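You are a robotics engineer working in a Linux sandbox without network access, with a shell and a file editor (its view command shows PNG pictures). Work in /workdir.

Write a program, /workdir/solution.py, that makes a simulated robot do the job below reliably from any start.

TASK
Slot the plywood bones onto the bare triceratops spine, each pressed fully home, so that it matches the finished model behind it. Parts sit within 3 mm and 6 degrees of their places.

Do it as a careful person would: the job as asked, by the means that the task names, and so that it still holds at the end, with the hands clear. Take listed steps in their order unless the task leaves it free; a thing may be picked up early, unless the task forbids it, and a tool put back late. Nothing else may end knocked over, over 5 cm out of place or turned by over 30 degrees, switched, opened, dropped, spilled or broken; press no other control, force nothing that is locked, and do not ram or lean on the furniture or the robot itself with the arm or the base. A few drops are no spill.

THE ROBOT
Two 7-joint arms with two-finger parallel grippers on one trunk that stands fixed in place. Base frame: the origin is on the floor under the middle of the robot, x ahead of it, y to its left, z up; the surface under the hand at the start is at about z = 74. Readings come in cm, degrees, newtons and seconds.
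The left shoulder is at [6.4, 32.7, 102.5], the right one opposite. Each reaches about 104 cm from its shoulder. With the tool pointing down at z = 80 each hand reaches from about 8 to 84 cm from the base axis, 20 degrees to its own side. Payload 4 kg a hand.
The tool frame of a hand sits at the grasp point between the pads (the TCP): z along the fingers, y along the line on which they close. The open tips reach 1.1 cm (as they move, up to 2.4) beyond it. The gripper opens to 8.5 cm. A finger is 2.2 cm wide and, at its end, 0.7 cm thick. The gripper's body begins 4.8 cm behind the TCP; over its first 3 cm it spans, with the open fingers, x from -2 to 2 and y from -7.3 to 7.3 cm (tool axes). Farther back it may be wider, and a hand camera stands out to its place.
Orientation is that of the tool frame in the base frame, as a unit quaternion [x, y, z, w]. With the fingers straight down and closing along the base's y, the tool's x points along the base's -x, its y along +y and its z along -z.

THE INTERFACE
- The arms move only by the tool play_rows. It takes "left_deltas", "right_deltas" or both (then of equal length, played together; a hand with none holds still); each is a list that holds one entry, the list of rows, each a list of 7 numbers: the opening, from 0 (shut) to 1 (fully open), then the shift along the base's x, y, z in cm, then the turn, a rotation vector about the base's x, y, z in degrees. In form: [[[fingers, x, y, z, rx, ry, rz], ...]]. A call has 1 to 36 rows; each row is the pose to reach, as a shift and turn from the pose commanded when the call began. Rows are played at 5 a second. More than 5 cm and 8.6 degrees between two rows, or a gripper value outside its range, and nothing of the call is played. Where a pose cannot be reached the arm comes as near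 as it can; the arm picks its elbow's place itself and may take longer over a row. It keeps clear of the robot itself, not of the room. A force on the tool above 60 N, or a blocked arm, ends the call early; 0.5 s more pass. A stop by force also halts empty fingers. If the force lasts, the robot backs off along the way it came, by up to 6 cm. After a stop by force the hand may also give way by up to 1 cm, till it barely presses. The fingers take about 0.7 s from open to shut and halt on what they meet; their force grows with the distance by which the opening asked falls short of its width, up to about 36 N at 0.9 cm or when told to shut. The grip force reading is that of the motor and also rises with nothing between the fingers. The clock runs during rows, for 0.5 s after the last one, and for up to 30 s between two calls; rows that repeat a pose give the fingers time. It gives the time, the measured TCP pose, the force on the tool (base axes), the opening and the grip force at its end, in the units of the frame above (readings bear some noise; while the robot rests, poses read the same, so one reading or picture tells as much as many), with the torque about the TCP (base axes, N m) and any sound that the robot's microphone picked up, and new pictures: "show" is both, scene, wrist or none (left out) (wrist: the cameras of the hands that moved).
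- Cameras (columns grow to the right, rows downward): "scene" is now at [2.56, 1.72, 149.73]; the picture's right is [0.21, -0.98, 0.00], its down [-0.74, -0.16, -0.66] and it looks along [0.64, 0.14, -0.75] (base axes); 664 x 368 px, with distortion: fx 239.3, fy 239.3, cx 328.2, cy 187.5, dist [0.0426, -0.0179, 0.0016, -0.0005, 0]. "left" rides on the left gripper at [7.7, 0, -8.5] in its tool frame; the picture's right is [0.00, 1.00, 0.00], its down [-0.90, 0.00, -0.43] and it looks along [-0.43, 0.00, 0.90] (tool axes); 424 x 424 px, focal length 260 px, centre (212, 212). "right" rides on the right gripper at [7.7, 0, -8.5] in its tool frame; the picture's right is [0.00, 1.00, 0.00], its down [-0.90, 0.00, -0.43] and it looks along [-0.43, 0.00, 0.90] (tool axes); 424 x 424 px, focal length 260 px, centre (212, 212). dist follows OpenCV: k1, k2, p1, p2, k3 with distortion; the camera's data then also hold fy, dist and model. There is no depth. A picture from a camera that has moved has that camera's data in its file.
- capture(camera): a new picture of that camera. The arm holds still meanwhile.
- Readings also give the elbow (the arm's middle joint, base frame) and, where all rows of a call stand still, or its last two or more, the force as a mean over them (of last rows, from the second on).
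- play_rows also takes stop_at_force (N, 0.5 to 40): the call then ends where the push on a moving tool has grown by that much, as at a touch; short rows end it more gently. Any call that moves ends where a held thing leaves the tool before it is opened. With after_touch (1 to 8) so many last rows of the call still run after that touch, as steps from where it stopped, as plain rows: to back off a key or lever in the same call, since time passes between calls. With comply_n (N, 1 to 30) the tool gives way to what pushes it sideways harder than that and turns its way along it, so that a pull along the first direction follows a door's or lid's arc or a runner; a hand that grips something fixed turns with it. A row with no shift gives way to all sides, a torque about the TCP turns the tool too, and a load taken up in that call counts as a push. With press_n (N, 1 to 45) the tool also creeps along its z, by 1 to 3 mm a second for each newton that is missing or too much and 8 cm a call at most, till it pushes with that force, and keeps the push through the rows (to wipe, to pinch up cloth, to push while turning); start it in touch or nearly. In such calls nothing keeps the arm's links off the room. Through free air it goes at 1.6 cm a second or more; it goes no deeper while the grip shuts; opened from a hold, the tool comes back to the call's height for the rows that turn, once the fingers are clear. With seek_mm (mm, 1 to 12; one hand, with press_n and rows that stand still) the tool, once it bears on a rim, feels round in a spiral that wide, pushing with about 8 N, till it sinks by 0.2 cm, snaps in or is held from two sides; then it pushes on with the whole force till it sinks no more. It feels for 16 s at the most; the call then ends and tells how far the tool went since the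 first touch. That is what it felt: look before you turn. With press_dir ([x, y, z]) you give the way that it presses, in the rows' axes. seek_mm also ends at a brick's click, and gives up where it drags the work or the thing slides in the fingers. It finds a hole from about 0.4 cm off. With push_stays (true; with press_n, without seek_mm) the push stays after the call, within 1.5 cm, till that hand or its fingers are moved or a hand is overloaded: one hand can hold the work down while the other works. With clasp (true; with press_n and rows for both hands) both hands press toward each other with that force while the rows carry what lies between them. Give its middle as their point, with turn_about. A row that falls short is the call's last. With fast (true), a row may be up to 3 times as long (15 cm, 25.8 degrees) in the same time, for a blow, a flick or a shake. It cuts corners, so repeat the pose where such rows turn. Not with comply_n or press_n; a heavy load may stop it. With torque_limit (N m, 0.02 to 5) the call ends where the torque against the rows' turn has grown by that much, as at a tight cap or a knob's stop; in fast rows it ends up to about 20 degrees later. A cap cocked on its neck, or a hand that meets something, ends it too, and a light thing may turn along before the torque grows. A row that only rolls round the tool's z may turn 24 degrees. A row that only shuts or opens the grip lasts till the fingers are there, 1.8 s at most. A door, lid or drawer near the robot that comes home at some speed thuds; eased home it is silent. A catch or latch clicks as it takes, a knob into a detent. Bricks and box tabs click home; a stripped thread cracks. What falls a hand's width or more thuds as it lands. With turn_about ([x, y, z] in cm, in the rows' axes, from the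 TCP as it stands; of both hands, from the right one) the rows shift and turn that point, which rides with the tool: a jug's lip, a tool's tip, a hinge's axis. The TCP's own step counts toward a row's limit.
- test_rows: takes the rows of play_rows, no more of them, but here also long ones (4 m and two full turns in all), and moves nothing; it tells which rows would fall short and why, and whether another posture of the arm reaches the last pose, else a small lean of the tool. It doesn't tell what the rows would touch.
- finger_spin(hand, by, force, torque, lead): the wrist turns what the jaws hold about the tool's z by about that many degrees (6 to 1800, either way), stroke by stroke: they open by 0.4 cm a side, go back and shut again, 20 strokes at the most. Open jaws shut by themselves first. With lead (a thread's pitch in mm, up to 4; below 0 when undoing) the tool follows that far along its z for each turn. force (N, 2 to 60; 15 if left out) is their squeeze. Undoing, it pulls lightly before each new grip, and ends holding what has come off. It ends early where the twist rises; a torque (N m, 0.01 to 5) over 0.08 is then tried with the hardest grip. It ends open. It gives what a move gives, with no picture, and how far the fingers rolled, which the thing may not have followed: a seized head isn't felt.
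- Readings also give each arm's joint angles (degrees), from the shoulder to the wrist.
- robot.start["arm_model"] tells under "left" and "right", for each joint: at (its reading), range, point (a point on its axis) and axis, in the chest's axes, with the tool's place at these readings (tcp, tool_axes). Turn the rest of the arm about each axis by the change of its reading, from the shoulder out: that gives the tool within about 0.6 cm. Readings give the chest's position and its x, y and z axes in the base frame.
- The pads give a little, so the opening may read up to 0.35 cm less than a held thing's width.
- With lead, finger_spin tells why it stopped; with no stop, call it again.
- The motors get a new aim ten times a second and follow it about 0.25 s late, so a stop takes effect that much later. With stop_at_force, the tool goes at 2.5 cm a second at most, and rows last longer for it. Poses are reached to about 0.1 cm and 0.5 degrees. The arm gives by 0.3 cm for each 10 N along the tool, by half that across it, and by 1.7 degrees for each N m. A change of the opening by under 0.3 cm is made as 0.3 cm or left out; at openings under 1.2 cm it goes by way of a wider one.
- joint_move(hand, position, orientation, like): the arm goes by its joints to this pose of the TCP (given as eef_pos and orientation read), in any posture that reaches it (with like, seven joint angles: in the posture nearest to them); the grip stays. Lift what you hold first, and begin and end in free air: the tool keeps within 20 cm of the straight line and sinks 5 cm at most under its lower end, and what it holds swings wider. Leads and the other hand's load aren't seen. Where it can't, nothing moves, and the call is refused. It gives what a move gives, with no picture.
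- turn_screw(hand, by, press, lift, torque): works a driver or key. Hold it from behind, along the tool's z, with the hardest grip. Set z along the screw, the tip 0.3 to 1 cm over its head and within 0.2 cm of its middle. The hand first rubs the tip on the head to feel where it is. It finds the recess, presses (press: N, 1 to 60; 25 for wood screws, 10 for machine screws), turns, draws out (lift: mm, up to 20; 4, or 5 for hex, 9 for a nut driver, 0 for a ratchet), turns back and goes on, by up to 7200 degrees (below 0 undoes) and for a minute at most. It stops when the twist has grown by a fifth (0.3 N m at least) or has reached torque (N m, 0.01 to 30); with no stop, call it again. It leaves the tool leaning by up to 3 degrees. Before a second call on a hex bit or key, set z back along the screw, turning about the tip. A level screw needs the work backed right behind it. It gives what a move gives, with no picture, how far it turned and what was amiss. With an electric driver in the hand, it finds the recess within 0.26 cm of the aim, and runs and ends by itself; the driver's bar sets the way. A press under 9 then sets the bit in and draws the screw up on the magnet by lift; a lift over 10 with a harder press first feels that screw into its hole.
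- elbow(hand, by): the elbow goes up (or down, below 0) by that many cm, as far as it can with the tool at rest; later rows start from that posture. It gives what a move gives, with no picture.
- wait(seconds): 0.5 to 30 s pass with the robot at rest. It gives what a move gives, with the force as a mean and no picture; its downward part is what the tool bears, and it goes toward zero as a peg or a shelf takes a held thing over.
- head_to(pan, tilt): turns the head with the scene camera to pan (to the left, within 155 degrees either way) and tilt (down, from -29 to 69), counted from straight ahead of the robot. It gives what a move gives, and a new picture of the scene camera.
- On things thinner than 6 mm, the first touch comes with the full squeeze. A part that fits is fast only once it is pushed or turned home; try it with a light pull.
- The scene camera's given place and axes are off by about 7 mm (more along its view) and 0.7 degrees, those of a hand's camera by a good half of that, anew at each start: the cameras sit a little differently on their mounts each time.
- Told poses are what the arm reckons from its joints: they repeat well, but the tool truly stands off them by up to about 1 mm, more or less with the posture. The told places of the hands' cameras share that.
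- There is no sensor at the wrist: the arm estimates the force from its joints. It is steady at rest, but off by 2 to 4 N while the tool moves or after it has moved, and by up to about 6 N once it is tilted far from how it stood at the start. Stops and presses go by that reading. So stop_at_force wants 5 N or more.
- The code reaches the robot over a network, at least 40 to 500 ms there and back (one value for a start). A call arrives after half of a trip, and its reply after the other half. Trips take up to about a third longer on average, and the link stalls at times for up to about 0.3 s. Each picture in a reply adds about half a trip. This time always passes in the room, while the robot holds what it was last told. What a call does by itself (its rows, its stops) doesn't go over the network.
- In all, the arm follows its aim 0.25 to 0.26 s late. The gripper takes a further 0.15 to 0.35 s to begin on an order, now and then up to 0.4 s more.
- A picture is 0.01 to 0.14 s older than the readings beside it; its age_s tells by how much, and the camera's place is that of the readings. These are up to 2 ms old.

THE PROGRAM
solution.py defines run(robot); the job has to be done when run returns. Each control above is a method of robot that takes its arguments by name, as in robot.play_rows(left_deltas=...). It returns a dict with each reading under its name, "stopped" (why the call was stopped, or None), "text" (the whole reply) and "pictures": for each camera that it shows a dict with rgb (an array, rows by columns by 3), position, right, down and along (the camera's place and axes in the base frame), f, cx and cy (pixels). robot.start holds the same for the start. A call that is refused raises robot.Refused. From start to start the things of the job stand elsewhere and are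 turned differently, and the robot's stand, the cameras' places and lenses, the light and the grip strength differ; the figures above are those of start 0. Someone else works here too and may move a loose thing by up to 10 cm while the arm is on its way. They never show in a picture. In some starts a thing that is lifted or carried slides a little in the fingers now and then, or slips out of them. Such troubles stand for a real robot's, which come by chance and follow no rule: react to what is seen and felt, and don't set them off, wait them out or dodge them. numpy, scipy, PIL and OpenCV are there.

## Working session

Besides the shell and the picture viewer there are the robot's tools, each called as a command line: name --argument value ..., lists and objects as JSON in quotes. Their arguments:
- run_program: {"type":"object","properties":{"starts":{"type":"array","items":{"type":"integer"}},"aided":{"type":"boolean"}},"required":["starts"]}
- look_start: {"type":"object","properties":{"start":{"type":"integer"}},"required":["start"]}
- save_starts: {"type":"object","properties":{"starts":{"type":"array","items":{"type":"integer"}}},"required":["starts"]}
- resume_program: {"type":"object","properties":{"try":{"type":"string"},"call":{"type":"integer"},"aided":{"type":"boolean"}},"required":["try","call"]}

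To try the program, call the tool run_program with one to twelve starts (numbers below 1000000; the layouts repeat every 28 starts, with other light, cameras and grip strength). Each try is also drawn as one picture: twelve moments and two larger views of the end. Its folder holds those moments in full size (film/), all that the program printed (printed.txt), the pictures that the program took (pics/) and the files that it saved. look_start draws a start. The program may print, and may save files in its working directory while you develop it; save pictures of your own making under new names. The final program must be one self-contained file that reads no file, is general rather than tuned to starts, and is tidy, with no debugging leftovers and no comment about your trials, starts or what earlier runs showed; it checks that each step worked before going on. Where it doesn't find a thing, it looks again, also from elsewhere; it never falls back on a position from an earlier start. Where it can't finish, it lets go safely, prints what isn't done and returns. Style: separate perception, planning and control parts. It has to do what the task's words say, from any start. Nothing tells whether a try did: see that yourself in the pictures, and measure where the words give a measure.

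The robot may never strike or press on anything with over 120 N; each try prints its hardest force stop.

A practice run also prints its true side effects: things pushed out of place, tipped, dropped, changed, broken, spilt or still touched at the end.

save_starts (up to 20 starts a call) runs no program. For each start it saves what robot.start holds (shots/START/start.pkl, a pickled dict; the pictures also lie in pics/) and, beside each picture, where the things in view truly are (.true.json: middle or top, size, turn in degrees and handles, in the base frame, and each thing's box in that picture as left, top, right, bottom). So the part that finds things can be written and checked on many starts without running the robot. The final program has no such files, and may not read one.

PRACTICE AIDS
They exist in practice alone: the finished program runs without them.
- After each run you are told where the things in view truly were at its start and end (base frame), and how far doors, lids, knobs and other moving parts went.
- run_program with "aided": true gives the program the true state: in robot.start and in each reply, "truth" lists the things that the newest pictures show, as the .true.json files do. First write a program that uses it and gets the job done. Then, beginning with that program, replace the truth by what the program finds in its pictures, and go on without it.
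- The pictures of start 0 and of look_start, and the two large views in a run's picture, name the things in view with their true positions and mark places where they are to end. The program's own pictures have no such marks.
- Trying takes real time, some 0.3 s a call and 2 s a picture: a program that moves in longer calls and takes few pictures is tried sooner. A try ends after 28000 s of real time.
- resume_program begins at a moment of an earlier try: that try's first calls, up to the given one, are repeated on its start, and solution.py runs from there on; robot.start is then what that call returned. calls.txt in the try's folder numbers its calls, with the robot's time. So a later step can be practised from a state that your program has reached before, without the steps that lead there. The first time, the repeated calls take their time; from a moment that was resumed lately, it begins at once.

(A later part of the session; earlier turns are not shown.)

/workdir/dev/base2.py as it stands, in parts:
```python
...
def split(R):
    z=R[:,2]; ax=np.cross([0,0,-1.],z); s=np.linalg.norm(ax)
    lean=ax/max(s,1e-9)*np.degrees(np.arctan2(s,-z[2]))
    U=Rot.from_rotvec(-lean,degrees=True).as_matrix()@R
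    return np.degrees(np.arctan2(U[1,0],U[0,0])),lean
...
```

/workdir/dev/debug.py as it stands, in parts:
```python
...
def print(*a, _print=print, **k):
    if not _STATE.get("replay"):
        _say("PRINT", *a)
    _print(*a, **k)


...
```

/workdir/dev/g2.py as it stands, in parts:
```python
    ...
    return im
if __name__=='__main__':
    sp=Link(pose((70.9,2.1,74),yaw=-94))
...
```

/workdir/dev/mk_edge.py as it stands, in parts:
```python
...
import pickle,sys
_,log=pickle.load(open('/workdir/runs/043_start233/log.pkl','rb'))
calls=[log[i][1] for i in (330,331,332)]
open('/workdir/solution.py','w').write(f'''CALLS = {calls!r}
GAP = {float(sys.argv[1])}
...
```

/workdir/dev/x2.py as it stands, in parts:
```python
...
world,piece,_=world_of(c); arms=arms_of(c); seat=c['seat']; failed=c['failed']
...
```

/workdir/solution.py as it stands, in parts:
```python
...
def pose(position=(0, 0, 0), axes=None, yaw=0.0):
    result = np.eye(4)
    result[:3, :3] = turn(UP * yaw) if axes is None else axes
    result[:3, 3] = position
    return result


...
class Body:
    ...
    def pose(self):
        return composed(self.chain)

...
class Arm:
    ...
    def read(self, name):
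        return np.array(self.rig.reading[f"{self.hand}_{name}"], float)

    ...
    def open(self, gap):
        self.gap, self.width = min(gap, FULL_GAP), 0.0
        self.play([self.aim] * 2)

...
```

```bash
cd /workdir && grep -n -E "^> advance|fit \[|grip \[" runs/048_start240/trace.txt | cut -c1-150 | sed -e 's/  */ /g' | awk 'NR>14' | head -130
```

```text
121: grip [ 0.01 0.04 0.04 -0.08 5.41 -0.03] mounted
125: fit [0.57 0.57 0.19] slack [ 0.01 -0.03 0.01 0.05 0.01 -0.01]
128: fit [0.44 0.39 0.36 0.44 0.32 0.24 0.33 0.22] slack [-0.05 -0.11 -0.08 0.12 0. -0.03]
130: grip [ 0.12 0.04 0.04 -0.09 0.22 -0. ] mounted
139: fit [0.46 0.46 0.46 0.46 0.27 0.25 0.29 0.23] slack [-0.06 -0.1 -0.06 0.12 -0. -0.02]
141: grip [ 0.11 0.04 0.07 -0.1 0.68 0.03] mounted
145: fit [0.53 0.54 0.19] slack [ 0. -0.02 0.01 0.03 0. -0.01]
148: fit [0.46 0.46 0.45 0.46 0.3 0.26 0.35 0.22] slack [-0.06 -0.1 -0.07 0.12 -0. -0.02]
150: grip [ 0.1 0.04 0.08 -0.11 0.68 0.06] mounted
168: fit [0.61] slack [ 0.02 -0.09 0.04 0.14 0.02 -0.02]
174:> advance shoulder bone
182: fit [0.64 0.65] slack [ 0. -0. 0. -0. 0. 0.]
200: fit [0.54] slack [ 0.12 -0.01 -0. 0.02 0.02 0.13]
202: grip [-0.02 -0.05 -0.12 0.06 0.1 -0.04] mounted [-0. -0.1 0.3]
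209: fit [0.52] slack [ 0.08 -0.01 -0.01 0.02 -0.01 0.12]
211: grip [-0.09 -0.06 -0.06 0.05 0.18 0. ] mounted [ 0. -0. 0.5]
228: fit [0.53] slack [-0.05 0.06 -0.05 -0.01 0.01 0.02]
234:> advance hind leg
241: fit [0.58 0.58] slack [-0. 0. -0. -0.01 0.01 0. ]
259: fit [0.5 0.45 0.5 0.48 0.48 0.21 0.35 0.22] slack [-0. -0.16 -0.15 0.21 0.06 -0.03]
261: grip [ 0.17 0.02 0.08 -0.08 -1.24 -0.03] mounted [ 0.2 0. -0. ] [-0. 0.1 -0.3]
265: fit [0.51 0.5 0.16] slack [ 0. -0.03 0.01 0.04 0. 0. ]
268: fit [0.5] slack [-0. -0.16 -0.16 0.21 0.06 -0.03]
270: grip [ 0.18 0.02 0.09 -0.12 -1.42 -0.04] mounted [ 0.2 0. -0. ] [-0. 0.1 -0.3]
278: fit [0.48 0.47 0.47 0.47 0.47 0.34 0.47 0.48] slack [-0.12 -0.2 -0.15 0.22 -0.02 -0.07]
280: grip [ 0.29 0.02 -2.89 -0.18 1.01 -0.05] mounted [0.1 0.1 0.2] [-0.2 -0.1 -0.4]
284: fit [0.5 0.5 0.26 0.5 0.27 0.08 0.06] slack [ 0. -0.02 0.01 0.03 0. 0. ]
288: fit [0.48 0.48 0.42 0.32 0.47 0.4 0.48 0.47] slack [-0.12 -0.21 -0.17 0.23 -0.02 -0.06]
290: grip [ 0.33 0.03 -2.86 -0.21 2.39 -0.05] mounted [0.1 0.1 0.1] [-0.2 -0. -0.4]
301:> advance hind leg
309: fit [0.25 0.26 0.16 0.28 0.18 0.26 0.22 0.21] slack [0. 0. 0. 0. 0. 0.]
311: grip [ 0.33 0.03 -2.86 -0.21 2.39 -0.05] mounted [0. 0. 0.] [0. 0. 0.]
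315: fit [0.55 0.54 0.19] slack [-0.02 -0.02 0.02 0.02 -0.02 -0. ]
318: fit [0.26 0.25 0.16 0.28 0.18 0.28 0.26 0.21] slack [0. 0. 0. 0. 0. 0.]
320: grip [ 0.33 0.03 -2.86 -0.21 2.39 -0.05] mounted [0. 0. 0.] [0. 0. 0.]
324: fit [0.2 0.22 0.12 0.22 0.14 0.26 0.2 0.16] slack [0. 0. 0. 0. 0. 0.]
341:> advance hind leg
374:> advance hind leg
390:> advance hind leg
406:> advance hind leg
422:> advance hind leg
437:> advance hind leg
452:> advance hind leg
476:> advance hind leg
483: fit [0.67 0.67] slack [ 0. -0. 0. -0. 0.01 0.01]
500: fit [0.56] slack [-0.18 -0.05 -0.1 0.05 -0.11 -0.07]
502: grip [ 0.04 0.02 0.11 -0.04 -0.13 -0.03] mounted [ 0. 0. -0.1] [-0. -0. -0.2]
509: fit [0.5] slack [-0.21 -0. -0.06 0.02 -0.15 -0.08]
511: grip [ 0.08 0.02 0.12 -0.08 -0.25 -0.02] mounted [-0. 0.1 -0.1] [-0. 0.1 -0.1]
526: fit [0.58] slack [-0.05 -0.05 0.04 0.01 -0.02 -0.01]
532:> advance foreleg
539: fit [0.62 0.62] slack [ 0. 0. -0. -0. 0.01 0. ]
556: fit [0.57] slack [-0.3 -0.03 -0.05 0.09 -0.17 -0.24]
558: grip [ 0.05 0.03 0.01 -0.15 0.58 -0.05] mounted [-0. 0. 0.] [-0.1 0.1 -0.3]
565: fit [0.61] slack [-0.26 -0.01 -0.05 0.09 -0.16 -0.25]
567: grip [ 0.02 0.03 -0.02 -0.2 0.79 -0.08] mounted [-0. 0. 0.] [-0. 0.2 -0.4]
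582: fit [0.6] slack [-0.05 -0.07 0.04 0.04 -0.07 -0.08]
588:> advance foreleg
595: fit [0.64 0.64] slack [ 0. -0. 0. -0. 0.01 0. ]
613: fit [0.54] slack [-0.1 -0.15 -0.04 0.18 -0.07 -0.12]
615: grip [-0.04 0.03 -0.03 -0.12 0.58 -0.04] mounted [ 0.1 0.1 -0. ] [-0.1 -0. -0.2]
622: fit [0.57] slack [-0.09 -0.12 -0.03 0.16 -0.08 -0.14]
624: grip [-0.08 0.03 0.03 -0.14 1.4 -0.05] mounted [0. 0. 0.] [ 0. -0.1 -0.2]
638: fit [0.58] slack [-0.01 -0.07 0.04 0.09 -0.04 -0.04]
644:> advance middle rib
652: fit [0.63 0.63] slack [ 0. -0. -0.01 -0. 0. 0. ]
669: fit [0.49 0.5 0.49 0.49 0.17 0.49 0.18 0.12] slack [-0.13 -0.18 -0.15 0.18 -0. -0.03]
671: grip [ 0.16 0.02 -0.02 -0.07 -0.1 -0.06] mounted [ 0. -0.1 0.1] [-0. 0. -0.1]
675: fit [0.63 0.63 0.29] slack [ 0.01 -0.03 0.01 0.05 0.01 -0. ]
678: fit [0.49 0.5 0.49 0.49 0.17 0.49 0.14 0.13] slack [-0.13 -0.18 -0.15 0.18 -0. -0.02]
680: grip [ 0.17 0.02 -0.02 -0.09 -0.17 -0.1 ] mounted [ 0. -0.1 0.1] [ 0. 0. -0.1]
689: fit [0.45 0.46 0.45 0.46 0.2 0.26 0.24 0.21] slack [-0.17 -0.17 -0.14 0.17 0.02 -0.11]
691: grip [ 0.19 0.02 -0.03 -0.1 -0.35 -0.13] mounted [-0.2 -0. 0.1] [-0.1 0.1 -0.3]
695: fit [0.58 0.58 0.28] slack [ 0. -0.02 0.01 0.03 0.01 0. ]
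698: fit [0.45 0.45 0.45 0.45 0.2 0.27 0.22 0.23] slack [-0.18 -0.17 -0.14 0.17 0.02 -0.11]
700: grip [ 0.18 0.02 -0.02 -0.11 -0.22 -0.17] mounted [-0.2 -0. 0.1] [-0.1 0.1 -0.4]
720: fit [0.62] slack [ 0.01 -0.04 0.02 0.09 0.02 -0. ]
726:> advance long rib
733: fit [0.66 0.66] slack [-0. -0. 0. 0.01 0. 0. ]
753: fit [0.59] slack [-0.04 0.12 0.05 -0.08 -0.14 0.15]
755: grip [ 0. 0.04 -0.06 -0.12 0.03 -0.02] mounted [-0.1 -0.1 0.1] [ 0.1 -0.2 -0.1]
762: fit [0.56] slack [ 0.02 0.13 0.04 -0.11 -0.06 0.13]
764: grip [ 0.03 0.04 -0.05 -0.1 -0.32 -0.01] mounted [ 0.1 -0.1 0.3] [ 0.1 -0.2 -0.3]
780: fit [0.63] slack [ 0. 0.01 -0.01 -0.05 0.06 0.08]
786:> advance short rib
797: fit [0.75 0.73] slack [-0. -0. 0.01 0.01 -0. -0. ]
815: fit [0.46 0.46 0.46 0.46 0.1 0.2 0.2 0.14] slack [ 0.11 -0.02 0. 0.04 -0.01 0.15]
817: grip [-0.14 0.04 -0.09 -0.08 -0.63 -0.01] mounted [-0. -0.1 0.3] [ 0.1 0.1 -0.2]
821: fit [0.48 0.49 0.19 0.48 0.19 0.07 0.08] slack [-0.01 0.01 -0.01 -0.01 -0. 0. ]
825: fit [0.46 0.46 0.46 0.46 0.24 0.23 0.21 0.17] slack [ 0.11 -0.02 0.01 0.04 -0.01 0.16]
827: grip [-0.14 0.05 -0.1 -0.07 -0.49 0.02] mounted [-0. -0.1 0.3] [ 0.1 0.1 -0.2]
836: fit [0.46 0.42 0.46 0.46 0.26 0.28 0.3 0.22] slack [ 0.08 -0.01 0.01 0.03 -0.01 0.13]
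838: grip [ 0.22 0.04 -0.17 -0.05 -15.4 0.04] mounted [ 0. -0.1 0.3] [ 0. 0. -0.3]
842: fit [0.47 0.47 0.18 0.48 0.19 0.07 0.06] slack [-0.01 0.01 -0. -0. -0. -0. ]
846: fit [0.46 0.39 0.46 0.28 0.26 0.22 0.28 0.26] slack [ 0.08 -0.01 0. 0.03 -0.01 0.13]
848: grip [ 0.33 0.04 -0.08 -0.05 -15.64 0.04] mounted [ 0. -0.1 0.3] [ 0.1 -0. -0.3]
855: fit [0.43 0.43 0.43 0.32 0.21 0.24 0.28 0.26] slack [ 0.06 -0.04 -0.01 0.05 -0.02 0.12]
857: grip [ 0.04 0.05 -0.08 -0.06 -1.67 0.03] mounted [ 0.1 -0.2 0.4] [ 0.1 0. -0.2]
861: fit [0.48 0.47 0.19 0.47 0.19 0.07 0.05] slack [-0. 0. -0. -0. 0. 0.]
865: fit [0.43 0.39 0.43 0.43 0.24 0.31 0.31 0.22] slack [ 0.06 -0.04 -0.01 0.05 -0.02 0.12]
867: grip [ 0.03 0.05 -0.08 -0.06 -1.53 0.05] mounted [ 0.1 -0.2 0.4] [ 0.1 0. -0.2]
874: fit [0.45 0.45 0.45 0.45 0.23 0.3 0.24 0.23] slack [ 0.07 -0.01 -0. 0.04 -0.02 0.12]
876: grip [ 0.28 0.05 -0.08 -0.05 -13.47 0.05] mounted [-0. -0.1 0.3] [ 0.1 -0. -0.3]
880: fit [0.48 0.47 0.22 0.48 0.19 0.06 0.05] slack [-0. 0. -0. -0. 0. 0.]
884: fit [0.45 0.45 0.45 0.36 0.19 0.23 0.28 0.29] slack [ 0.07 -0.01 -0. 0.04 -0.03 0.14]
886: grip [ 0.28 0.05 0.01 -0.05 -10.64 0.05] mounted [-0. -0.1 0.3] [ 0.1 -0. -0.3]
898: fit [0.46 0.44 0.46 0.44 0.25 0.25 0.31 0.31] slack [ 0.07 -0.03 -0.01 0.05 -0.02 0.12]
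900: grip [ 0.26 0.05 -0.01 -0.04 -9.02 0.05] mounted [ 0. -0.1 0.3] [ 0.1 -0. -0.3]
904: fit [0.48 0.48 0.2 0.47 0.2 0.06 0.07] slack [-0. 0. -0. -0. 0. 0.]
908: fit [0.46 0.44 0.46 0.46 0.24 0.26 0.27 0.27] slack [ 0.06 -0.03 -0. 0.05 -0.02 0.12]
910: grip [ 0.21 0.05 -0.04 -0.04 -8.18 0.05] mounted [ 0. -0.1 0.3] [ 0.1 -0. -0.3]
934: fit [0.35 0.17] slack [0. 0. 0. 0. 0. 0.]
940: fit [0.37 0.18] slack [0. 0. 0. 0. 0. 0.]
950:> advance short rib
957: fit [0.68 0.68 0.42] slack [ 0. 0. -0.01 0.01 -0.01 -0. ]
964: fit [0.51 0.51 0.25] slack [ 0. 0. -0. 0.02 0.02 0.02]
972: fit [0.6 0.6 0.22] slack [ 0. -0.01 0.01 0. -0. -0. ]
1005: fit [0.67] slack [-0.08 0.01 0.01 -0.01 -0.05 -0.01] [-0. -0. -0. 0. 0. -0.]
1023: fit [0.65] slack [ 0.01 -0.16 -0.04 0.18 0.06 -0.03] [0. 0. 0. 0. 0. 0.]
1041: fit [0.48 0.42 0.48 0.48 0.18 0.48 0.23 0.14] slack [ 0.1 -0.04 -0.01 0.06 -0.02 0.17]
1043: grip [-0.28 -0.04 -0.04 0.06 2.99 -0.01] mounted [-0. -0.1 0.3] [ 0. 0. -0.1]
1047: fit [0.5 0.5 0.19 0.5 0.19 0.08 0.08] slack [-0.01 0.01 -0.01 -0.01 -0. 0. ]
1051: fit [0.48 0.48 0.48 0.48 0.19 0.25 0.24 0.16] slack [ 0.1 -0.04 -0. 0.06 -0.02 0.15]
1053: grip [-0.27 -0.05 -0.05 0.05 2.75 0.02] mounted [-0. -0.1 0.3] [ 0. 0. -0.2]
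1062: fit [0.46 0.42 0.46 0.46 0.28 0.21 0.26 0.19] slack [ 0.06 -0. 0.01 0.03 -0.04 0.13]
1064: grip [-0.62 -0.04 -0. 0.05 13.12 0.03] mounted [-0. -0.1 0.4] [ 0. -0. -0.2]
1068: fit [0.48 0.48 0.19 0.49 0.19 0.06 0.05] slack [-0.01 0.01 -0.01 -0.01 -0. 0. ]
1072: fit [0.46 0.42 0.44 0.46 0.2 0.17 0.3 0.27] slack [ 0.05 -0.01 -0. 0.04 -0.04 0.15]
1074: grip [-0.31 -0.05 0.04 0.05 -0.76 0.02] mounted [-0. -0.1 0.4] [ 0. 0. -0.2]
1081: fit [0.5 0.44 0.5 ] slack [ 0.06 -0.01 0.01 0.04 -0.05 0.14]
```

```bash
cd /workdir && sed -n '296,405p' runs/048_start240/trace.txt | sed -e 's/  */ /g' | grep -v -E "capture|= cpu|fit \[" | cut -c1-260
```

```text
> recover 
 > get_clear left
 > get_clear right
 #84 t320 r 22r [ 66.34 -19. 102.95] F [-0.1 1.4 -1.4] gap 0.59 [16, 45, 7, 41, -4, 92, -35] 
 > untwist 
> advance hind leg
 > hover right hind leg
 #85 t322 r 3r [ 66.98 -19.24 102.87] F [ 0.5 2. -0.5] gap 0.59 [14, 50, 6, 32, -6, 100, -35] 
 > watch right hind leg
 #86 t325 l 11r [60.57 -6.23 96.58] F [ 0.9 0.7 -0.6] gap 8.51 [15, 35, -16, 93, -42, 21, -50] 
 > gauge hind leg 
 spine [ 59.5 -12.05 74. ] 155.8 ERR [-0.2 0.15] -0.2
 grip [ 0.33 0.03 -2.86 -0.21 2.39 -0.05] mounted [0. 0. 0.] [0. 0. 0.]
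 piece off seat [-0.62 -0.01 14.69 -0.4 0.09 -0.25]
 = 0 cpu 10.8
 > locate spine 
 spine [ 59.85 -12.31 74.08] 155.3 ERR [ 0.15 -0.11] -0.7
 > gauge hind leg 
 spine [ 59.85 -12.31 74. ] 155.3 ERR [ 0.15 -0.11] -0.7
 grip [ 0.33 0.03 -2.86 -0.21 2.39 -0.05] mounted [0. 0. 0.] [0. 0. 0.]
 piece off seat [-0.23 -0.16 14.69 -0.4 0.09 0.26]
 = 0 cpu 10.8
 > gauge_held hind leg True
 in hand [ 0.33 0.03 -2.86 -0.21 2.39 -0.05] ERR [-0.56 0.32 -2.83] tilt 0/2
 = 0 cpu 4.5
 #89 t358 l 17r [ 35.22 52.14 104.98] F [-1.2 -0.3 -0.7] gap 8.51 [-24, 6, 10, 100, -1, 74, 2] 
 > set_down hind leg
 #90 t362 r 17r [ 37.86 -50.03 102.94] F [1. 1.9 0.5] gap 0.59 [-15, 9, 15, 100, -2, 71, 3] 
 #91 t370 r 28r [ 37.89 -50.05 85.45] F [-0.6 1.2 1.3] gap 0.59 [-18, 24, 13, 119, -8, 39, 9] 
 #92 t372 r 2r [ 37.89 -50.05 85.46] F [-0.5 1.4 1.3] gap 4.59 [-18, 24, 13, 119, -8, 39, 9] 
 > get_clear right
 #93 t376 r 15r [ 37.89 -50.06 94.03] F [-1. 0.3 -0.9] gap 4.59 [-16, 15, 15, 111, -4, 55, 5] 
 TROUBLE it and its place are not both to be seen
 TROUBLE it and its place are not both to be seen
PRINT hind leg: it and its place are not both to be seen
> recover 
 > get_clear left
 > get_clear right
 > untwist 
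> advance hind leg
 > search hind leg
 > observe hind leg 
 #94 t378 l 3r [ 35.26 52.11 104.96] F [-1.1 -0.2 -1. ] gap 8.51 [-24, 6, 10, 100, -1, 74, 1] 
 #95 t380 r 6r [ 34.23 -48. 108.13] F [-0.5 1.6 -0.4] gap 8.48 [-13, -16, 9, 118, 7, 54, -10] 
 > examine hind leg 
 > observe hind leg 
 #97 t384 r 15r [ 39.3 -40.45 95. ] F [-1.2 -0.4 -0.4] gap 8.48 [0, 11, 2, 115, 14, 54, 54] 
 > observe hind leg 
 #99 t389 r 20r [ 32.11 -46.92 95.13] F [1.3 1. 0.4] gap 8.48 [-10, 1, 21, 126, -3, 47, -50] 
 #100 t393 r 16r [ 27.38 -51.33 95.11] F [-0.2 2.7 -0.2] gap 8.48 [-22, 2, 34, 126, -16, 53, -115] 
 > locate_stray hind leg 
 stray 0.50 [ 33.93 -47.93 75.85] normal [-0.47 -0.88 0. ] ERR [0.03 0.07 0.05] tilt 72/73
 = 0.4950532268486615 cpu 9.9
 = True cpu 10.5
 = None cpu 10.9
 > pick_up hind leg
 > plan_pickup hind leg [-7.9 3.5 2.9] 
 left cost 6.1 face w0.6 wk0.0 at [-2.5 0. 7.62] fwd [ 0.34 0. -0.94] dir [ 0.7 -0.37 -0.61] in [-1.75 0.93 1.53] out [0. 0. 0.]
 #102 t416 r 23r [ 35.33 -52.04 104.95] F [-0.3 1.7 0.7] gap 8.48 [-16, 6, 20, 100, -2, 75, 3] 
 #103 t421 l 21r [32.21 -8.12 99.04] F [ 0.1 0.6 -1.5] gap 8.51 [36, 19, -44, 110, 54, 46, 3] 
 #104 t424 l 16r [ 30.87 -37.45 95.92] F [1.4 1.8 0. ] gap 8.51 [69, 54, -36, 66, 82, 67, 61] 
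 TROUBLE the left arm did not get to its goal
 TROUBLE the left arm did not get to its goal
PRINT hind leg: the left arm did not get to its goal
> recover 
 > get_clear left
 > get_clear right
 > untwist 
> advance hind leg
 > pick_up hind leg
 > plan_pickup hind leg [-7.9 3.5 2.9] 
 left cost 6.1 face w0.6 wk0.0 at [-2.5 0. 7.62] fwd [ 0.34 0. -0.94] dir [ 0.7 -0.37 -0.61] in [-1.75 0.93 1.53] out [0. 0. 0.]
 #105 t435 l 21r [ 33.77 22.9 102.19] F [-0.1 1. -2.7] gap 8.51 [-4, -11, -17, 123, -9, 53, 31] 
 #106 t438 l 13r [ 35.23 52.18 104.95] F [0.3 0.9 0. ] gap 8.51 [-26, 6, 8, 100, -1, 74, 1] 
 #107 t439 r 3r [ 35.31 -52.05 104.95] F [-1.5 2.2 0. ] gap 8.48 [-16, 6, 20, 100, -2, 75, 3] 
 #108 t446 l 25r [ 30.92 -38.26 94.08] F [ 0.7 0.2 -1.2] gap 8.51 [72, 55, -30, 66, 80, 63, -104] 
 TROUBLE the left arm did not get to its goal
 TROUBLE the left arm did not get to its goal
PRINT hind leg: the left arm did not get to its goal
> recover 
 > get_clear left
 > get_clear right
 > untwist 
> advance hind leg
 > pick_up hind leg
 > plan_pickup hind leg [-7.9 3.5 2.9] 
 left cost 6.1 face w0.6 wk0.0 at [-0.21 0. 10.1 ] fwd [ 0.34 0. -0.94] dir [ 0.7 -0.37 -0.61] in [-1.75 0.93 1.53] out [0. 0. 0.]
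 #109 t459 l 27r [ 35.13 51.99 104.88] F [ 2. 0.8 -0.2] gap 8.51 [-22, 6, 12, 100, -1, 74, 2] 
 #110 t460 r 3r [ 35.29 -52.04 105.08] F [-1.1 1.3 0.8] gap 8.48 [-16, 6, 20, 99, -2, 75, 3] 
 #111 t466 l 21r [30.48 -7.24 98.98] F [ 2.3 -0.7 -1.9] gap 8.51 [37, 17, -44, 113, 54, 46, 0] 
 #112 t469 l 16r [ 28.21 -36.82 95.75] F [ 1. 0.8 -1.3] gap 8.51 [72, 53, -36, 69, 83, 67, 59] 
 TROUBLE the left arm did not get to its goal
 TROUBLE the left arm did not get to its goal
PRINT hind leg: the left arm did not get to its goal
> recover 
 > get_clear left
 > get_clear right
 > untwist 
```

```bash
cd /workdir && sed -n '463,478p;911,950p;1200,1262p' runs/048_start240/trace.txt | sed -e 's/  */ /g' | grep -v -E "capture|= cpu|fit \[" | cut -c1-330
```

```text
PRINT hind leg: the left arm did not get to its goal
> empty_hands 
 > recover 
 > get_clear left
 > get_clear right
 > untwist 
 > straighten left
 #127 t555 l 5r [ 35.06 -42.43 95.7 ] F [ 0.9 0.2 -0.2] gap 8.51 [76, 58, -18, 50, 68, 59, 80] 
 #128 t562 l 0rjoint_move [ 35.37 52.06 104.99] F [ 1.1 0.6 -2.6] gap 8.51 [-28, 6, 6, 99, 0, 74, 1] 
 > straighten right
 #129 t564 r 0rjoint_move [ 35.41 -52.03 104.99] F [-0.8 1.8 0.2] gap 8.48 [-29, 6, 4, 99, 0, 75, 1] 
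> is_due hind leg False
 = True cpu 0.0
> advance hind leg
 > take hind leg
 > untwist 
 piece off seat [ 0.08 0.03 2.7 0.1 2.16 -0.14]
 = 0.4629842558395936 cpu 14.7
 > press left [ 58.2 -10.7 89.6]
 #267 t1094 l 16r [ 58.15 -10.56 90.33] F [0.3 0.3 0.3] gap 0.59 [27, 59, -22, 41, 6, 79, 75] STOP stopped in row 13 (left hand): the force on the tool changed by as much as was asked; the commanded pose now lies on the row's line, as far along as the tool got
 #268 t1095 l 2r [ 58.15 -10.59 89.95] F [1.5 0.9 2.5] gap 0.59 [27, 59, -22, 42, 6, 78, 75] 
 #269 t1096 l 2r [ 58.15 -10.57 89.95] F [0.4 1.4 7.9] gap 0.59 [27, 59, -22, 42, 6, 77, 75] 
 #270 t1097 l 2r [ 58.17 -10.58 89.94] F [-0.6 2.4 13.9] gap 0.59 [27, 59, -22, 42, 6, 77, 75] 
 #271 t1098 l 2r [ 58.16 -10.57 89.93] F [-0.6 2.1 19.6] gap 0.59 [27, 58, -22, 43, 6, 76, 75] 
 #272 t1099 l 2r [ 58.16 -10.57 89.92] F [-1.9 2.7 25.4] gap 0.59 [26, 58, -22, 44, 6, 76, 75] 
 #273 t1100 l 2r [ 58.14 -10.59 89.86] F [-0.7 1.6 30.6] gap 0.59 [26, 58, -23, 44, 6, 75, 75] 
 #274 t1101 l 2r [ 58.11 -10.62 89.67] F [-1.2 0.6 33.3] gap 0.59 [26, 58, -23, 45, 6, 74, 75] 
 #275 t1102 l 2r [ 58.09 -10.62 89.65] F [-1.5 1.2 39.2] gap 0.59 [26, 58, -23, 46, 6, 74, 75] 
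 #276 t1104 l 2r [ 58.09 -10.62 89.62] F [-1.3 2.1 45.2] gap 0.59 [26, 58, -23, 46, 6, 73, 75] 
 #277 t1105 l 13r [ 58.02 -10.69 89.05] F [-0.7 0.2 4.4] gap 0.59 [26, 58, -23, 47, 6, 72, 76] STOP stopped in row 4 (left hand): the force on the tool passed its limit at 60 N (the readings are from after the stop); the commanded pose is now the measured one
 = None cpu 141.5
 > release short rib
 #278 t1107 l 2r [ 58.02 -10.72 89.01] F [-2.2 0.8 3.6] gap 1.52 [26, 58, -23, 47, 6, 72, 76] 
 > sits_home left short rib 
 > withdraw left
 #279 t1109 l 7r [ 58.11 -10.67 93.98] F [ 0.8 -1.3 -0.8] gap 1.49 [27, 56, -23, 41, 6, 80, 75] 
 > gauge_seated short rib 
 seated [0. 0. 0. 0. 0. 0.]
 #281 t1117 l 26r [ 35.35 52.11 104.85] F [ 0.8 -0.1 -2.6] gap 1.49 [-18, 6, 18, 100, -2, 74, 3] 
 #282 t1119 r 6r [ 63.75 -18.24 98.49] F [ 0.8 0.3 -0.7] gap 8.48 [2, 51, -4, 43, -19, 96, -35] 
 > gauge_seated short rib 
 seated [0. 0. 0. 0. 0. 0.]
 = 0 cpu 3.8
 TROUBLE it has not snapped home
 TROUBLE it has not snapped home
PRINT short rib: it has not snapped home
> recover 
 > get_clear left
 > get_clear right
 > untwist 
> advance short rib
 seated [ 0. -0. -0.04 0.01 0.55 -0.02]
 = None cpu 45.6
> is_due hip bone False
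 = False cpu 0.0
> is_due shoulder bone False
 = False cpu 0.0
> is_due hind leg False
 = True cpu 0.0
> advance hind leg
 > pick_up hind leg
 > plan_pickup hind leg [-7.9 3.5 2.9] 
 left cost 6.8 face w0.6 wk0.2 at [-2.08 0. 10.31] fwd [ 0.64 0. -0.77] dir [ 0.47 -0.25 -0.84] in [-1.18 0.63 2.11] out [0. 0. 0.]
 #373 t1496 r 12r [ 35.33 -52.03 105.03] F [-1. -0.4 0.1] gap 8.51 [-22, 6, 12, 99, -1, 75, 2] 
 #374 t1500 l 17r [ 31.21 -41.05 94.11] F [ 0.9 -0.6 -2.6] gap 1.49 [72, 63, -31, 33, 53, 74, 105] 
 TROUBLE the left arm did not get to its goal
 TROUBLE the left arm did not get to its goal
PRINT hind leg: the left arm did not get to its goal
> recover 
 > get_clear left
 #375 t1502 l 3r [ 31.3 -41.02 94.3 ] F [ 1.5 -2. -2.4] gap 1.49 [77, 60, -10, 34, 33, 70, 110] 
 > get_clear right
 > untwist 
> advance hind leg
 > pick_up hind leg
 > plan_pickup hind leg [-7.9 3.5 2.9] 
 left cost 7.0 face w0.6 wk0.3 at [ 0.33 0. 10.56] fwd [ 0.64 0. -0.77] dir [ 0.47 -0.25 -0.84] in [-1.18 0.63 2.11] out [0. 0. 0.]
 #376 t1519 l 21r [ 33.84 19.19 101.26] F [ 1. 0.3 -2.5] gap 1.49 [44, -5, 17, 119, 1, 56, 21] 
 #377 t1522 l 14r [ 35.32 52.2 104.95] F [-0.2 -0.8 -1.8] gap 1.49 [12, 8, 52, 100, -7, 75, 9] 
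 #378 t1524 r 3r [ 35.34 -52.05 105. ] F [0.4 1. 0.1] gap 8.51 [-22, 6, 12, 100, -2, 74, 2] 
 #379 t1528 l 25r [ 28.57 -35.19 95.26] F [ 0.9 -0.9 0.1] gap 1.49 [81, 48, -1, 57, 28, 60, -71] 
 TROUBLE the left arm did not get to its goal
 TROUBLE the left arm did not get to its goal
PRINT hind leg: the left arm did not get to its goal
> recover 
 > get_clear left
 > get_clear right
 > untwist 
> advance hind leg
 > pick_up hind leg
 > plan_pickup hind leg [-7.9 3.5 2.9] 
 right cost 3.7 face w0.6 wk0.0 at [-1.42 0. 3.22] fwd [ 0.98 0. -0.17] dir [-0.12 0.06 -0.99] in [ 0.3 -0.15 2.48] out [0. 0. 0.]
 #380 t1542 r 3r [ 35.28 -52.1 105.03] F [-0.6 1.2 -0.4] gap 8.51 [-22, 6, 12, 99, -1, 75, 2] 
 #381 t1547 l 22r [ 35.27 52.16 104.9 ] F [ 1.2 1.2 -1. ] gap 1.49 [13, 8, 53, 100, -7, 75, 9] 
 #382 t1550 l 0rjoint_move [ 35.39 52.09 104.94] F [ 1.4 -0.6 -2.8] gap 1.49 [-30, 7, 4, 99, -1, 75, 1] 
 #383 t1552 r 5r [ 35.93 -49.07 93.94] F [0.5 0.1 0.1] gap 8.51 [-20, 17, 10, 108, -3, 63, 3] 
 #384 t1553 r 2r [ 35.93 -49.08 93.96] F [0.3 0. 0.1] gap 2.01 [-20, 17, 10, 108, -3, 63, 3] 
 #385 t1561 r 24r [ 35.9 -49.03 79.23] F [ 0.4 -0.1 0.9] gap 2.01 [-23, 34, 8, 118, -7, 36, 7] 
 #386 t1563 r 6r [ 35.65 -48.97 76.7 ] F [0.5 1.1 2. ] gap 2.01 [-23, 37, 7, 120, -7, 32, 8] 
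 #387 t1564 r 2r [ 35.65 -48.97 76.71] F [0.6 1.2 1.9] gap 0.56 [-23, 37, 7, 120, -7, 32, 8] 
 #388 t1573 r 28r [ 35.57 -48.94 94.26] F [-0.8 0.5 -1.5] gap 0.56 [-20, 16, 10, 109, -3, 63, 3] 
 holds hind leg right tilt 80 tool in piece [-1.42 0. 3.22] pad 3.6
 = None cpu 11.8
 > regrasp hind leg
 relay 3.6 face w0.6 wk0.0 at [-0.77 0. 10.78] fwd [-0.34 0. -0.94] [-0.11 0.77 -0.63] [-0.11 -0.77 -0.63]
 > hand_over hind leg [44.9 -2.5 94.5]
 #389 t1584 l 3r [ 35.3 52.11 104.97] F [ 1.3 -0.4 -1.9] gap 1.49 [-30, 6, 4, 99, 0, 74, 0] 
 #390 t1589 r 20r [45.35 -2.24 97.93] F [1.3 2.1 1.1] gap 0.56 [7, 29, -3, 104, -59, 62, -67] 
 #391 t1590 l 2r [ 35.31 52.12 104.95] F [ 0.6 0. -1.9] gap 2.01 [-30, 6, 4, 99, 0, 74, 1] 
```

```bash
cd /workdir && sed -n 1,300p src/40_planning.py
```

```text
# ======================================================================================
# Planning: postures, paths, viewpoints and grasps
# ======================================================================================

POINTING_DOWN = np.diag([1.0, -1.0, -1.0])
CEILING = TABLE_HEIGHT + 17.5
PICK_GAP, RELEASE_GAP = 2.0, 1.5
LOW_HOVER = JOINT_OVERLAP + 0.5
PARK_POSTURE = (-33, 5, 0, 100, 0, 75, 0)
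ARM_CLEARANCE = 2.0
MOST_SLIDE = 4.2
AWKWARD, IMPOSSIBLE = 3.2, 30
# For each of an arm's limits, the share of the way there that is kept free for what later measurements change.
LIMIT_MARGINS = np.array([0.18, 0.06, 0.04, 0.08, 0.1, 0.03])


def tool_axes(yaw, lean=(0, 0, 0)):
    return turn(lean) @ turn(UP * yaw) @ POINTING_DOWN


def leaning_axes(angles, yaw_step):
    """(angle, axes) of the tool at all yaws, pointing down or leaning by these angles to any side."""
    leans = [np.zeros(3)] + [angle * turn(UP * side)[0] for angle in angles for side in range(0, 360, 30)]
    return [(np.linalg.norm(lean), tool_axes(yaw, lean)) for yaw in range(0, 360, yaw_step) for lean in leans]


def yaw_and_lean(tool):
    along = tool[:3, 2]
    axis = np.cross(-UP, along)
    lean = unit(axis) * np.degrees(np.arctan2(np.linalg.norm(axis), -along[2]))
    return bearing(turn(-lean) @ tool[:3, 0]), lean


def signed_angle(a, b, axis):
    return np.degrees(np.arctan2(np.cross(a, b) @ axis, a @ b))


class ArmModel:
    """An arm with its elbow up, for judging which tool poses suit it."""

    def __init__(self, start, hand):
        model = start["arm_model"][hand]
        points = np.array(model["point"] + [model["tcp"]], float)
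        self.upper, self.fore, self.hand = np.linalg.norm(np.diff(points[[1, 3, 5, 7]], axis=0), axis=1)
        self.shoulder = np.array(start["chest position"]) + (*points[0, :2], points[1, 2])
        self.reach = self.upper + self.fore - 0.6
        outward = np.copysign(PARK_POSTURE[0], self.shoulder[1])
        self.park = pose(self.shoulder + turn(UP * outward) @ (35, 0, 2.5), tool_axes(outward))

    def wrist(self, tool):
        return tool[:3, 3] - self.hand * tool[:3, 2]

    def stretch(self, tool):
        return np.linalg.norm(self.wrist(tool) - self.shoulder)

    def heading(self, point):
        return bearing(point - self.shoulder)

    def elbow(self, tool):
        line = self.wrist(tool) - self.shoulder
        span = min(np.linalg.norm(line), self.reach)
        along, line = (span ** 2 + self.upper ** 2 - self.fore ** 2) / (2 * span), unit(line)
        return self.shoulder + along * line + np.sqrt(max(self.upper ** 2 - along ** 2, 0)) * unit(UP - line[2] * line)

    def wrist_angles(self, tool):
        """The forearm's twist, the wrist's bend and the hand's roll."""
        wrist = self.wrist(tool)
        forearm = unit(wrist - self.elbow(tool))
        hinge = unit(np.cross(forearm, tool[:3, 2]))
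        return (signed_angle(unit(np.cross(UP, wrist - self.shoulder)), hinge, forearm),
                signed_angle(forearm, tool[:3, 2], hinge), signed_angle(-hinge, tool[:3, 1], tool[:3, 2]))

    def strain(self, tool):
        """0 for an easy pose, more toward the arm's limits, much more right at them, and infinite beyond."""
        stretch = self.stretch(tool)
        if not 31 < stretch <= self.reach or np.linalg.norm(self.wrist(tool)[:2]) < 29:
            return np.inf
        twist, bend, roll = np.abs(self.wrist_angles(tool))
        if twist > 100 or not 12 < bend < 112 or roll > 152:
            return np.inf
        excess = np.array([(stretch - self.reach + 4) / 4, (38 - stretch) / 7, (twist - 60) / 40, (30 - bend) / 18,
                           (bend - 100) / 12, (roll - 95) / 57])
        return float(np.sum(excess.clip(0) ** 2 + 3 * (1 + (excess - 1) / LIMIT_MARGINS).clip(0) ** 2))

    def eased(self, tool, pivot, slack=0.0):
        """The pose, leaned about a pivot as little as brings it within reach."""
        axis = unit(np.cross(self.wrist(tool) - pivot, self.shoulder - self.wrist(tool)))
        for angle in np.arange(0, 45, 0.5):
            leaned = turned_about(tool, axis * angle, pivot)
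            if self.stretch(leaned) <= self.reach - slack:
                break
        return leaned

    def spheres(self, tool):
        """The arm and hand as centres and radii."""
        elbow, wrist = self.elbow(tool), self.wrist(tool)
        hand = transform(tool, [(0, 0, -24), (0, 0, -17), (5, 0, -15), (0, 0, -9), (7.5, 0, -10), (0, 3.5, -5),
                                (0, -3.5, -5), (0, 0, 0)])
        centres = np.vstack([np.linspace(self.shoulder, elbow, 7), np.linspace(elbow, wrist, 6), hand])
        return centres, np.r_[[6.5] * 7, [5.5] * 6, 5, 5, 5, 6, 3.5, 3.5, 3.5, 4]


def sphere_gap(first, second):
    distances = np.linalg.norm(first[0][:, None] - second[0], axis=2)
    return (distances - first[1][:, None] - second[1]).min()


def cloud(bodies):
    return np.vstack([transform(body.pose, body.plate.cloud) for body in bodies] + [np.zeros((0, 3))])


def line_path(model, start, goal, pivot):
    """Closely spaced poses from start to goal, turning the way that the wrist can.

    pivot is a point of the tool; the tool leans about it where the arm would not reach.
    """
    (yaw, lean), (last_yaw, last_lean) = yaw_and_lean(start), yaw_and_lean(goal)
    first, last = transform(start, pivot), transform(goal, pivot)
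    slack = min(model.reach - max(model.stretch(start), model.stretch(goal)), 1.0)
    spacing, options = np.clip(np.linalg.norm(last - first) / 12, 0.25, 0.74), []
    for swing in wrapped(last_yaw - yaw) * np.ones(2) - (0, np.copysign(360, wrapped(last_yaw - yaw))):
        turning = np.hypot(swing, np.linalg.norm(last_lean - lean))
        count = int(max(np.linalg.norm(last - first) / spacing, turning / 1.8)) + 1
        path = []
        for share in np.arange(1, count + 1) / count:
            point = first + share * (last - first)
            axes = tool_axes(yaw + share * swing, lean + share * (last_lean - lean))
            path.append(model.eased(pose(point - axes @ pivot, axes), point, min(slack, 1.0) - 0.01))
        rolls = np.unwrap([model.wrist_angles(tool)[2] for tool in [start] + path[::-5][::-1]], period=360)
        options.append((np.abs(rolls).max(), path))
        if options[0][0] < 165:
            break
    return min(options, key=by_first)[1]


def thinned(start, path, stride):
    """As few of the poses as leave no step longer than the stride or wider than a row allows."""
    kept = [start]
    for tool, following in zip(path, path[1:] + [None]):
        if following is None or np.any(np.array(separation(kept[-1], following)) > (stride, 7.5)):
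            kept.append(tool)
    return kept[1:]


def load_points(world, arm):
    """The corners of what a hand holds, in the tool's frame; the fingertips if it is empty."""
    return np.vstack([UP * tip_reach(PLY)] + [transform(piece.link.pose, piece.plate.points) for piece in world.on(arm)])


def raised(world, arm, tool, ceiling=CEILING):
    """The pose straight above this one at which the hand and its load clear everything."""
    load = load_points(world, arm)
    lowest = min(arm.shape.lowest(tool), transform(tool, load)[:, 2].min())
    tool = shifted(tool, UP * max(ceiling - lowest, 0))
    return arm.model.eased(tool, transform(tool, far_end(load)))


def far_end(load):
    return load[load[:, 2] > load[:, 2].max() - 1].mean(0)


def route(world, arm, start, goal):
    """Paths up from the start, across, and down to the goal or to the ceiling over it."""
    pivot, shape = far_end(load_points(world, arm)), arm.shape
    tall = cloud(world.model.fixed if world.model.found else [])
    for ceiling in CEILING + np.array([0, 5, 10]):
        stops = [start, raised(world, arm, start, ceiling), raised(world, arm, goal, ceiling), raised(world, arm, goal)]
        legs = [line_path(arm.model, a, b, pivot) for a, b in zip(stops, stops[1:]) if max(separation(a, b)) > 0.02]
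        if all(shape.clearance(tool, tall) > 2 for tool in sum(legs, [])[::3]):
            break
    return legs


def descent(world, arm, goal):
    """Paths to the point over a goal at the tool's present height, and straight down from there."""
    pivot = far_end(load_points(world, arm))
    above = shifted(goal, UP * (transform(arm.aim, pivot) - transform(goal, pivot))[2])
    above = arm.model.eased(above, transform(above, pivot))
    return [line_path(arm.model, a, b, pivot) for a, b in ((arm.aim, above), (above, goal))]


def arm_gap(model, legs, spheres):
    """How near an arm comes to the other's spheres along these paths."""
    return min([sphere_gap(model.spheres(tool), spheres) for tool in sum(legs, [])[::-2]], default=np.inf)


def vantage(world, arm, target, distances, preference, obstacles=()):
    """The best viewpoint that an arm can get to and away from, or None.

    obstacles are the other arm's spheres as it stands, and as it is going to stand.
    """
    things = cloud([body for body in world.bodies() if body not in world.on(arm)])
    model, shape = arm.model, arm.shape
    free = (tool for tool in viewpoints(model, target, distances, preference, arm.aim)
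            if shape.lowest(tool) >= CEILING and shape.clearance(tool, things) > 2.5
            and all(arm_gap(model, [[tool]], spheres) > ARM_CLEARANCE + 1.5 for spheres in obstacles))
    for tool in itertools.islice(free, 25):
        there_and_back = route(world, arm, arm.aim, tool) + route(world, arm, tool, model.park)
        if all(arm_gap(model, there_and_back, spheres) > ARM_CLEARANCE for spheres in obstacles[:1]):
            return tool
    return None


def viewpoints(model, target, distances, preference, near):
    """Tool poses whose camera looks at the target, the best and nearest first.

    preference(direction, tool) rates a direction of view; less is better.
    """
    rated = []
    for lean, axes in leaning_axes((12, 24, 34, 44), 15):
        direction = axes @ CAMERA_AXES[:, 2]
        for rank, distance in enumerate(distances):
            tool = pose(target - distance * direction - axes @ CAMERA_PLACE, axes)
            cost = preference(direction, tool)
            if cost < np.inf:
                way = np.linalg.norm(tool[:3, 3] - near[:3, 3]) / 150 + np.linalg.norm(axes - near[:3, :3]) / 8
                rated.append((cost + model.strain(tool) + 0.3 * rank + lean / 200 + way, tool))
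    return [tool for cost, tool in sorted(rated, key=by_first) if cost < np.inf]


def facing(normal, elevation):
    """Prefers views of a face with that normal from about that many degrees above."""
    def preference(direction, _):
        squareness, steepness = abs(unit(direction[:2]) @ normal[:2]), np.degrees(np.arcsin(-direction[2]))
        if squareness < 0.55 or abs(steepness - elevation) > 16:
            return np.inf
        return 5 * (1 - min(squareness, 0.92)) ** 2 + ((steepness - elevation) / 16) ** 2
    return preference


def anywhere(direction, _):
    """Prefers flat views, from any side."""
    return 3 * direction[2] ** 2


def along(wanted):
    """Prefers views in about that direction."""
    def preference(direction, _):
        return np.inf if direction @ wanted < 0.9 else 40 * (1 - direction @ wanted)
    return preference


def from_above(model, roll):
    """Prefers steep views with the hand rolled by that much."""
    def preference(direction, tool):
        return np.inf if direction[2] > -0.7 else ((model.wrist_angles(tool)[2] - roll) / 25) ** 2
    return preference


def pad_area(plate, tool):
    """How much of the plate lies between the pads, with the tool's pose given in the plate's frame."""
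    local = transform(inverse(tool), plate.dots)
    beyond = local[:, 2] - tip_reach(PLY)
    return np.sum((np.abs(local[:, 0]) < 1.1) & (beyond < 0) & (beyond > -3.8)) * DOT_SPACING ** 2


def pinch(tip, tilt, camera_side):
    """The tool's pose, in a plate's frame, with the fingertips at that point of its faces."""
    axes = turn((0, tilt, 0)) @ tool_axes(90 - 90 * camera_side)
    return pose(np.asarray(tip) - tip_reach(PLY) * axes[:, 2], axes)


@functools.cache
def face_grasps(kind, tilt, camera_side):
    """Ways to pinch a piece from above, as (weakness, tool in the piece's frame); the firmest first."""
    plate, grasps = SHAPES[kind], []
    if kind in CARRIERS:
        x, z = SLOT_ENDS[kind]
        for aside, above in itertools.product(np.arange(1.5, 3.7, 0.25), np.arange(-1.6, 1.0, 0.35)):
            tool = pinch((x - np.sign(x) * aside, 0, z + above), tilt, camera_side)
            grasps.append((pad_area(plate, tool), 0.3 * (aside - 1.5), tool))
    else:
        forward = turn((0, tilt, 0)) @ -UP
        for depth in (1.8, 1.3, 0.8) if kind == "frill" else (0.9, 0.7, 0.5, 0.3):
            tool = pinch(UP * (plate.high[2] - 0.8) + depth * forward, tilt, camera_side)
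            grasps.append((pad_area(plate, tool), 0, tool))
    ample = 5.0 if kind in CARRIERS else 2.5
    rated = [(lever + 3 * max(1 - area / ample, 0) ** 2 - area / 100, tool) for area, lever, tool in grasps if area > 1.2]
    return sorted(rated, key=by_first)


def surroundings(bodies, frame):
    """Bodies as seen from a frame, in a form that can be a key."""
    return tuple((body.plate, tuple(np.round(inverse(frame) @ body.pose, 2).ravel())) for body in bodies)


@functools.lru_cache(64)
def surrounding_cloud(around):
    return np.vstack([transform(np.reshape(frame, (4, 4)), plate.cloud) for plate, frame in around])


@functools.cache
def fitting_grasp(kind, tilt, camera_side, at_start, at_seat):
    """The firmest grasp that leaves the fingers room in both surroundings, or None."""
    for weakness, tool in face_grasps(kind, tilt, camera_side):
        if (hand_shape(RELEASE_GAP).clearance(tool, surrounding_cloud(at_seat)) > 0.22
                and hand_shape(PICK_GAP).clearance(tool, surrounding_cloud(at_start)) > 0.3):
            return weakness, tool
    return None
```

```bash
cd /workdir && ls runs/*/log.pkl | awk -F/ '{print substr($2,1,3)}' | uniq -c | tr '\n' ' '; du -sh runs; df -h /workdir | tail -1; cat > dev/h1.py <<'EOF'
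"""Replays a recorded try with its own program and keeps each call of gauge and gauge_seated as a case."""
import sys,pickle,glob,os
from multiprocessing import Pool
class Done(BaseException): pass
class Fake:
    class Refused(Exception): pass
    def __init__(s,path):
        s.start,s.log=pickle.load(open(path+'/log.pkl','rb')); s.i=0
    def __getattr__(s,name):
        def f(**k):
            if s.i>=len(s.log): raise Done()
            n,kk,r=s.log[s.i]; s.i+=1
            if n!=name or set(k)!=set(kk): raise Done()
            if isinstance(r,str): raise s.Refused(r)
            return r
        return f
def one(path):
    name=path.split('/')[-1]; out=f'/workdir/gauges/{name}.pkl'
    if os.path.exists(out): return name,'kept'
    G={'__name__':'x'}; exec(compile(open(path+'/solution.py').read(),'s','exec'),G)
    G['_say']=lambda *a:None; G['_case']=lambda *a,**k:None; G['_STATE']['replay']=True
    cases=[]
    def wrap(what):
        f=G[what]
        def g(w,piece,*views):
            c=dict(what=what,run=name,n=G['_STATE']['n'],boards={b.name:b.link.pose.copy() for b in w.boards},index=w.pieces.index(piece),
                   pieces=[(p.kind,getattr(p.carrier,'name',None) or 'hand',p.link.pose.copy(),p.seat) for p in w.pieces],hand=piece.carrier.link.pose.copy(),
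                   grip=G['_STATE'].get('grip'),
                   views=[dict(picture=v._picture,mount=v.chain[1].pose.copy(),mask=v.mask.copy(),truth=v._truth) for v in views])
            c['rating']=r=f(w,piece,*views); c['after']=piece.link.pose.copy(); cases.append(c)
            return r
        G[what]=g
    wrap('gauge'); wrap('gauge_seated')
    fake=Fake(path)
    try: G['run'](fake)
    except Done: pass
    pickle.dump(cases,open(out,'wb'))
    return name,len(cases),fake.i,len(fake.log)
if __name__=='__main__':
    os.makedirs('/workdir/gauges',exist_ok=True)
    paths=[os.path.dirname(p) for a in sys.argv[1:] for p in sorted(glob.glob(f'/workdir/runs/{a}/log.pkl'))]
    with Pool(2) as P:
        for r in P.imap_unordered(one,paths): print(r,flush=True)
EOF
nohup python3 dev/h1.py '048_*' '046_*' '043_*' '042_*' > v/h1.txt 2>&1 &
sleep 1; echo started
```

```text
      1 008       4 009       6 010       1 016       2 034       1 038       1 039       8 042       3 043       4 046       2 048 4.3G	runs
/dev/vda        252G  6.4G   75G   8% /
started
```

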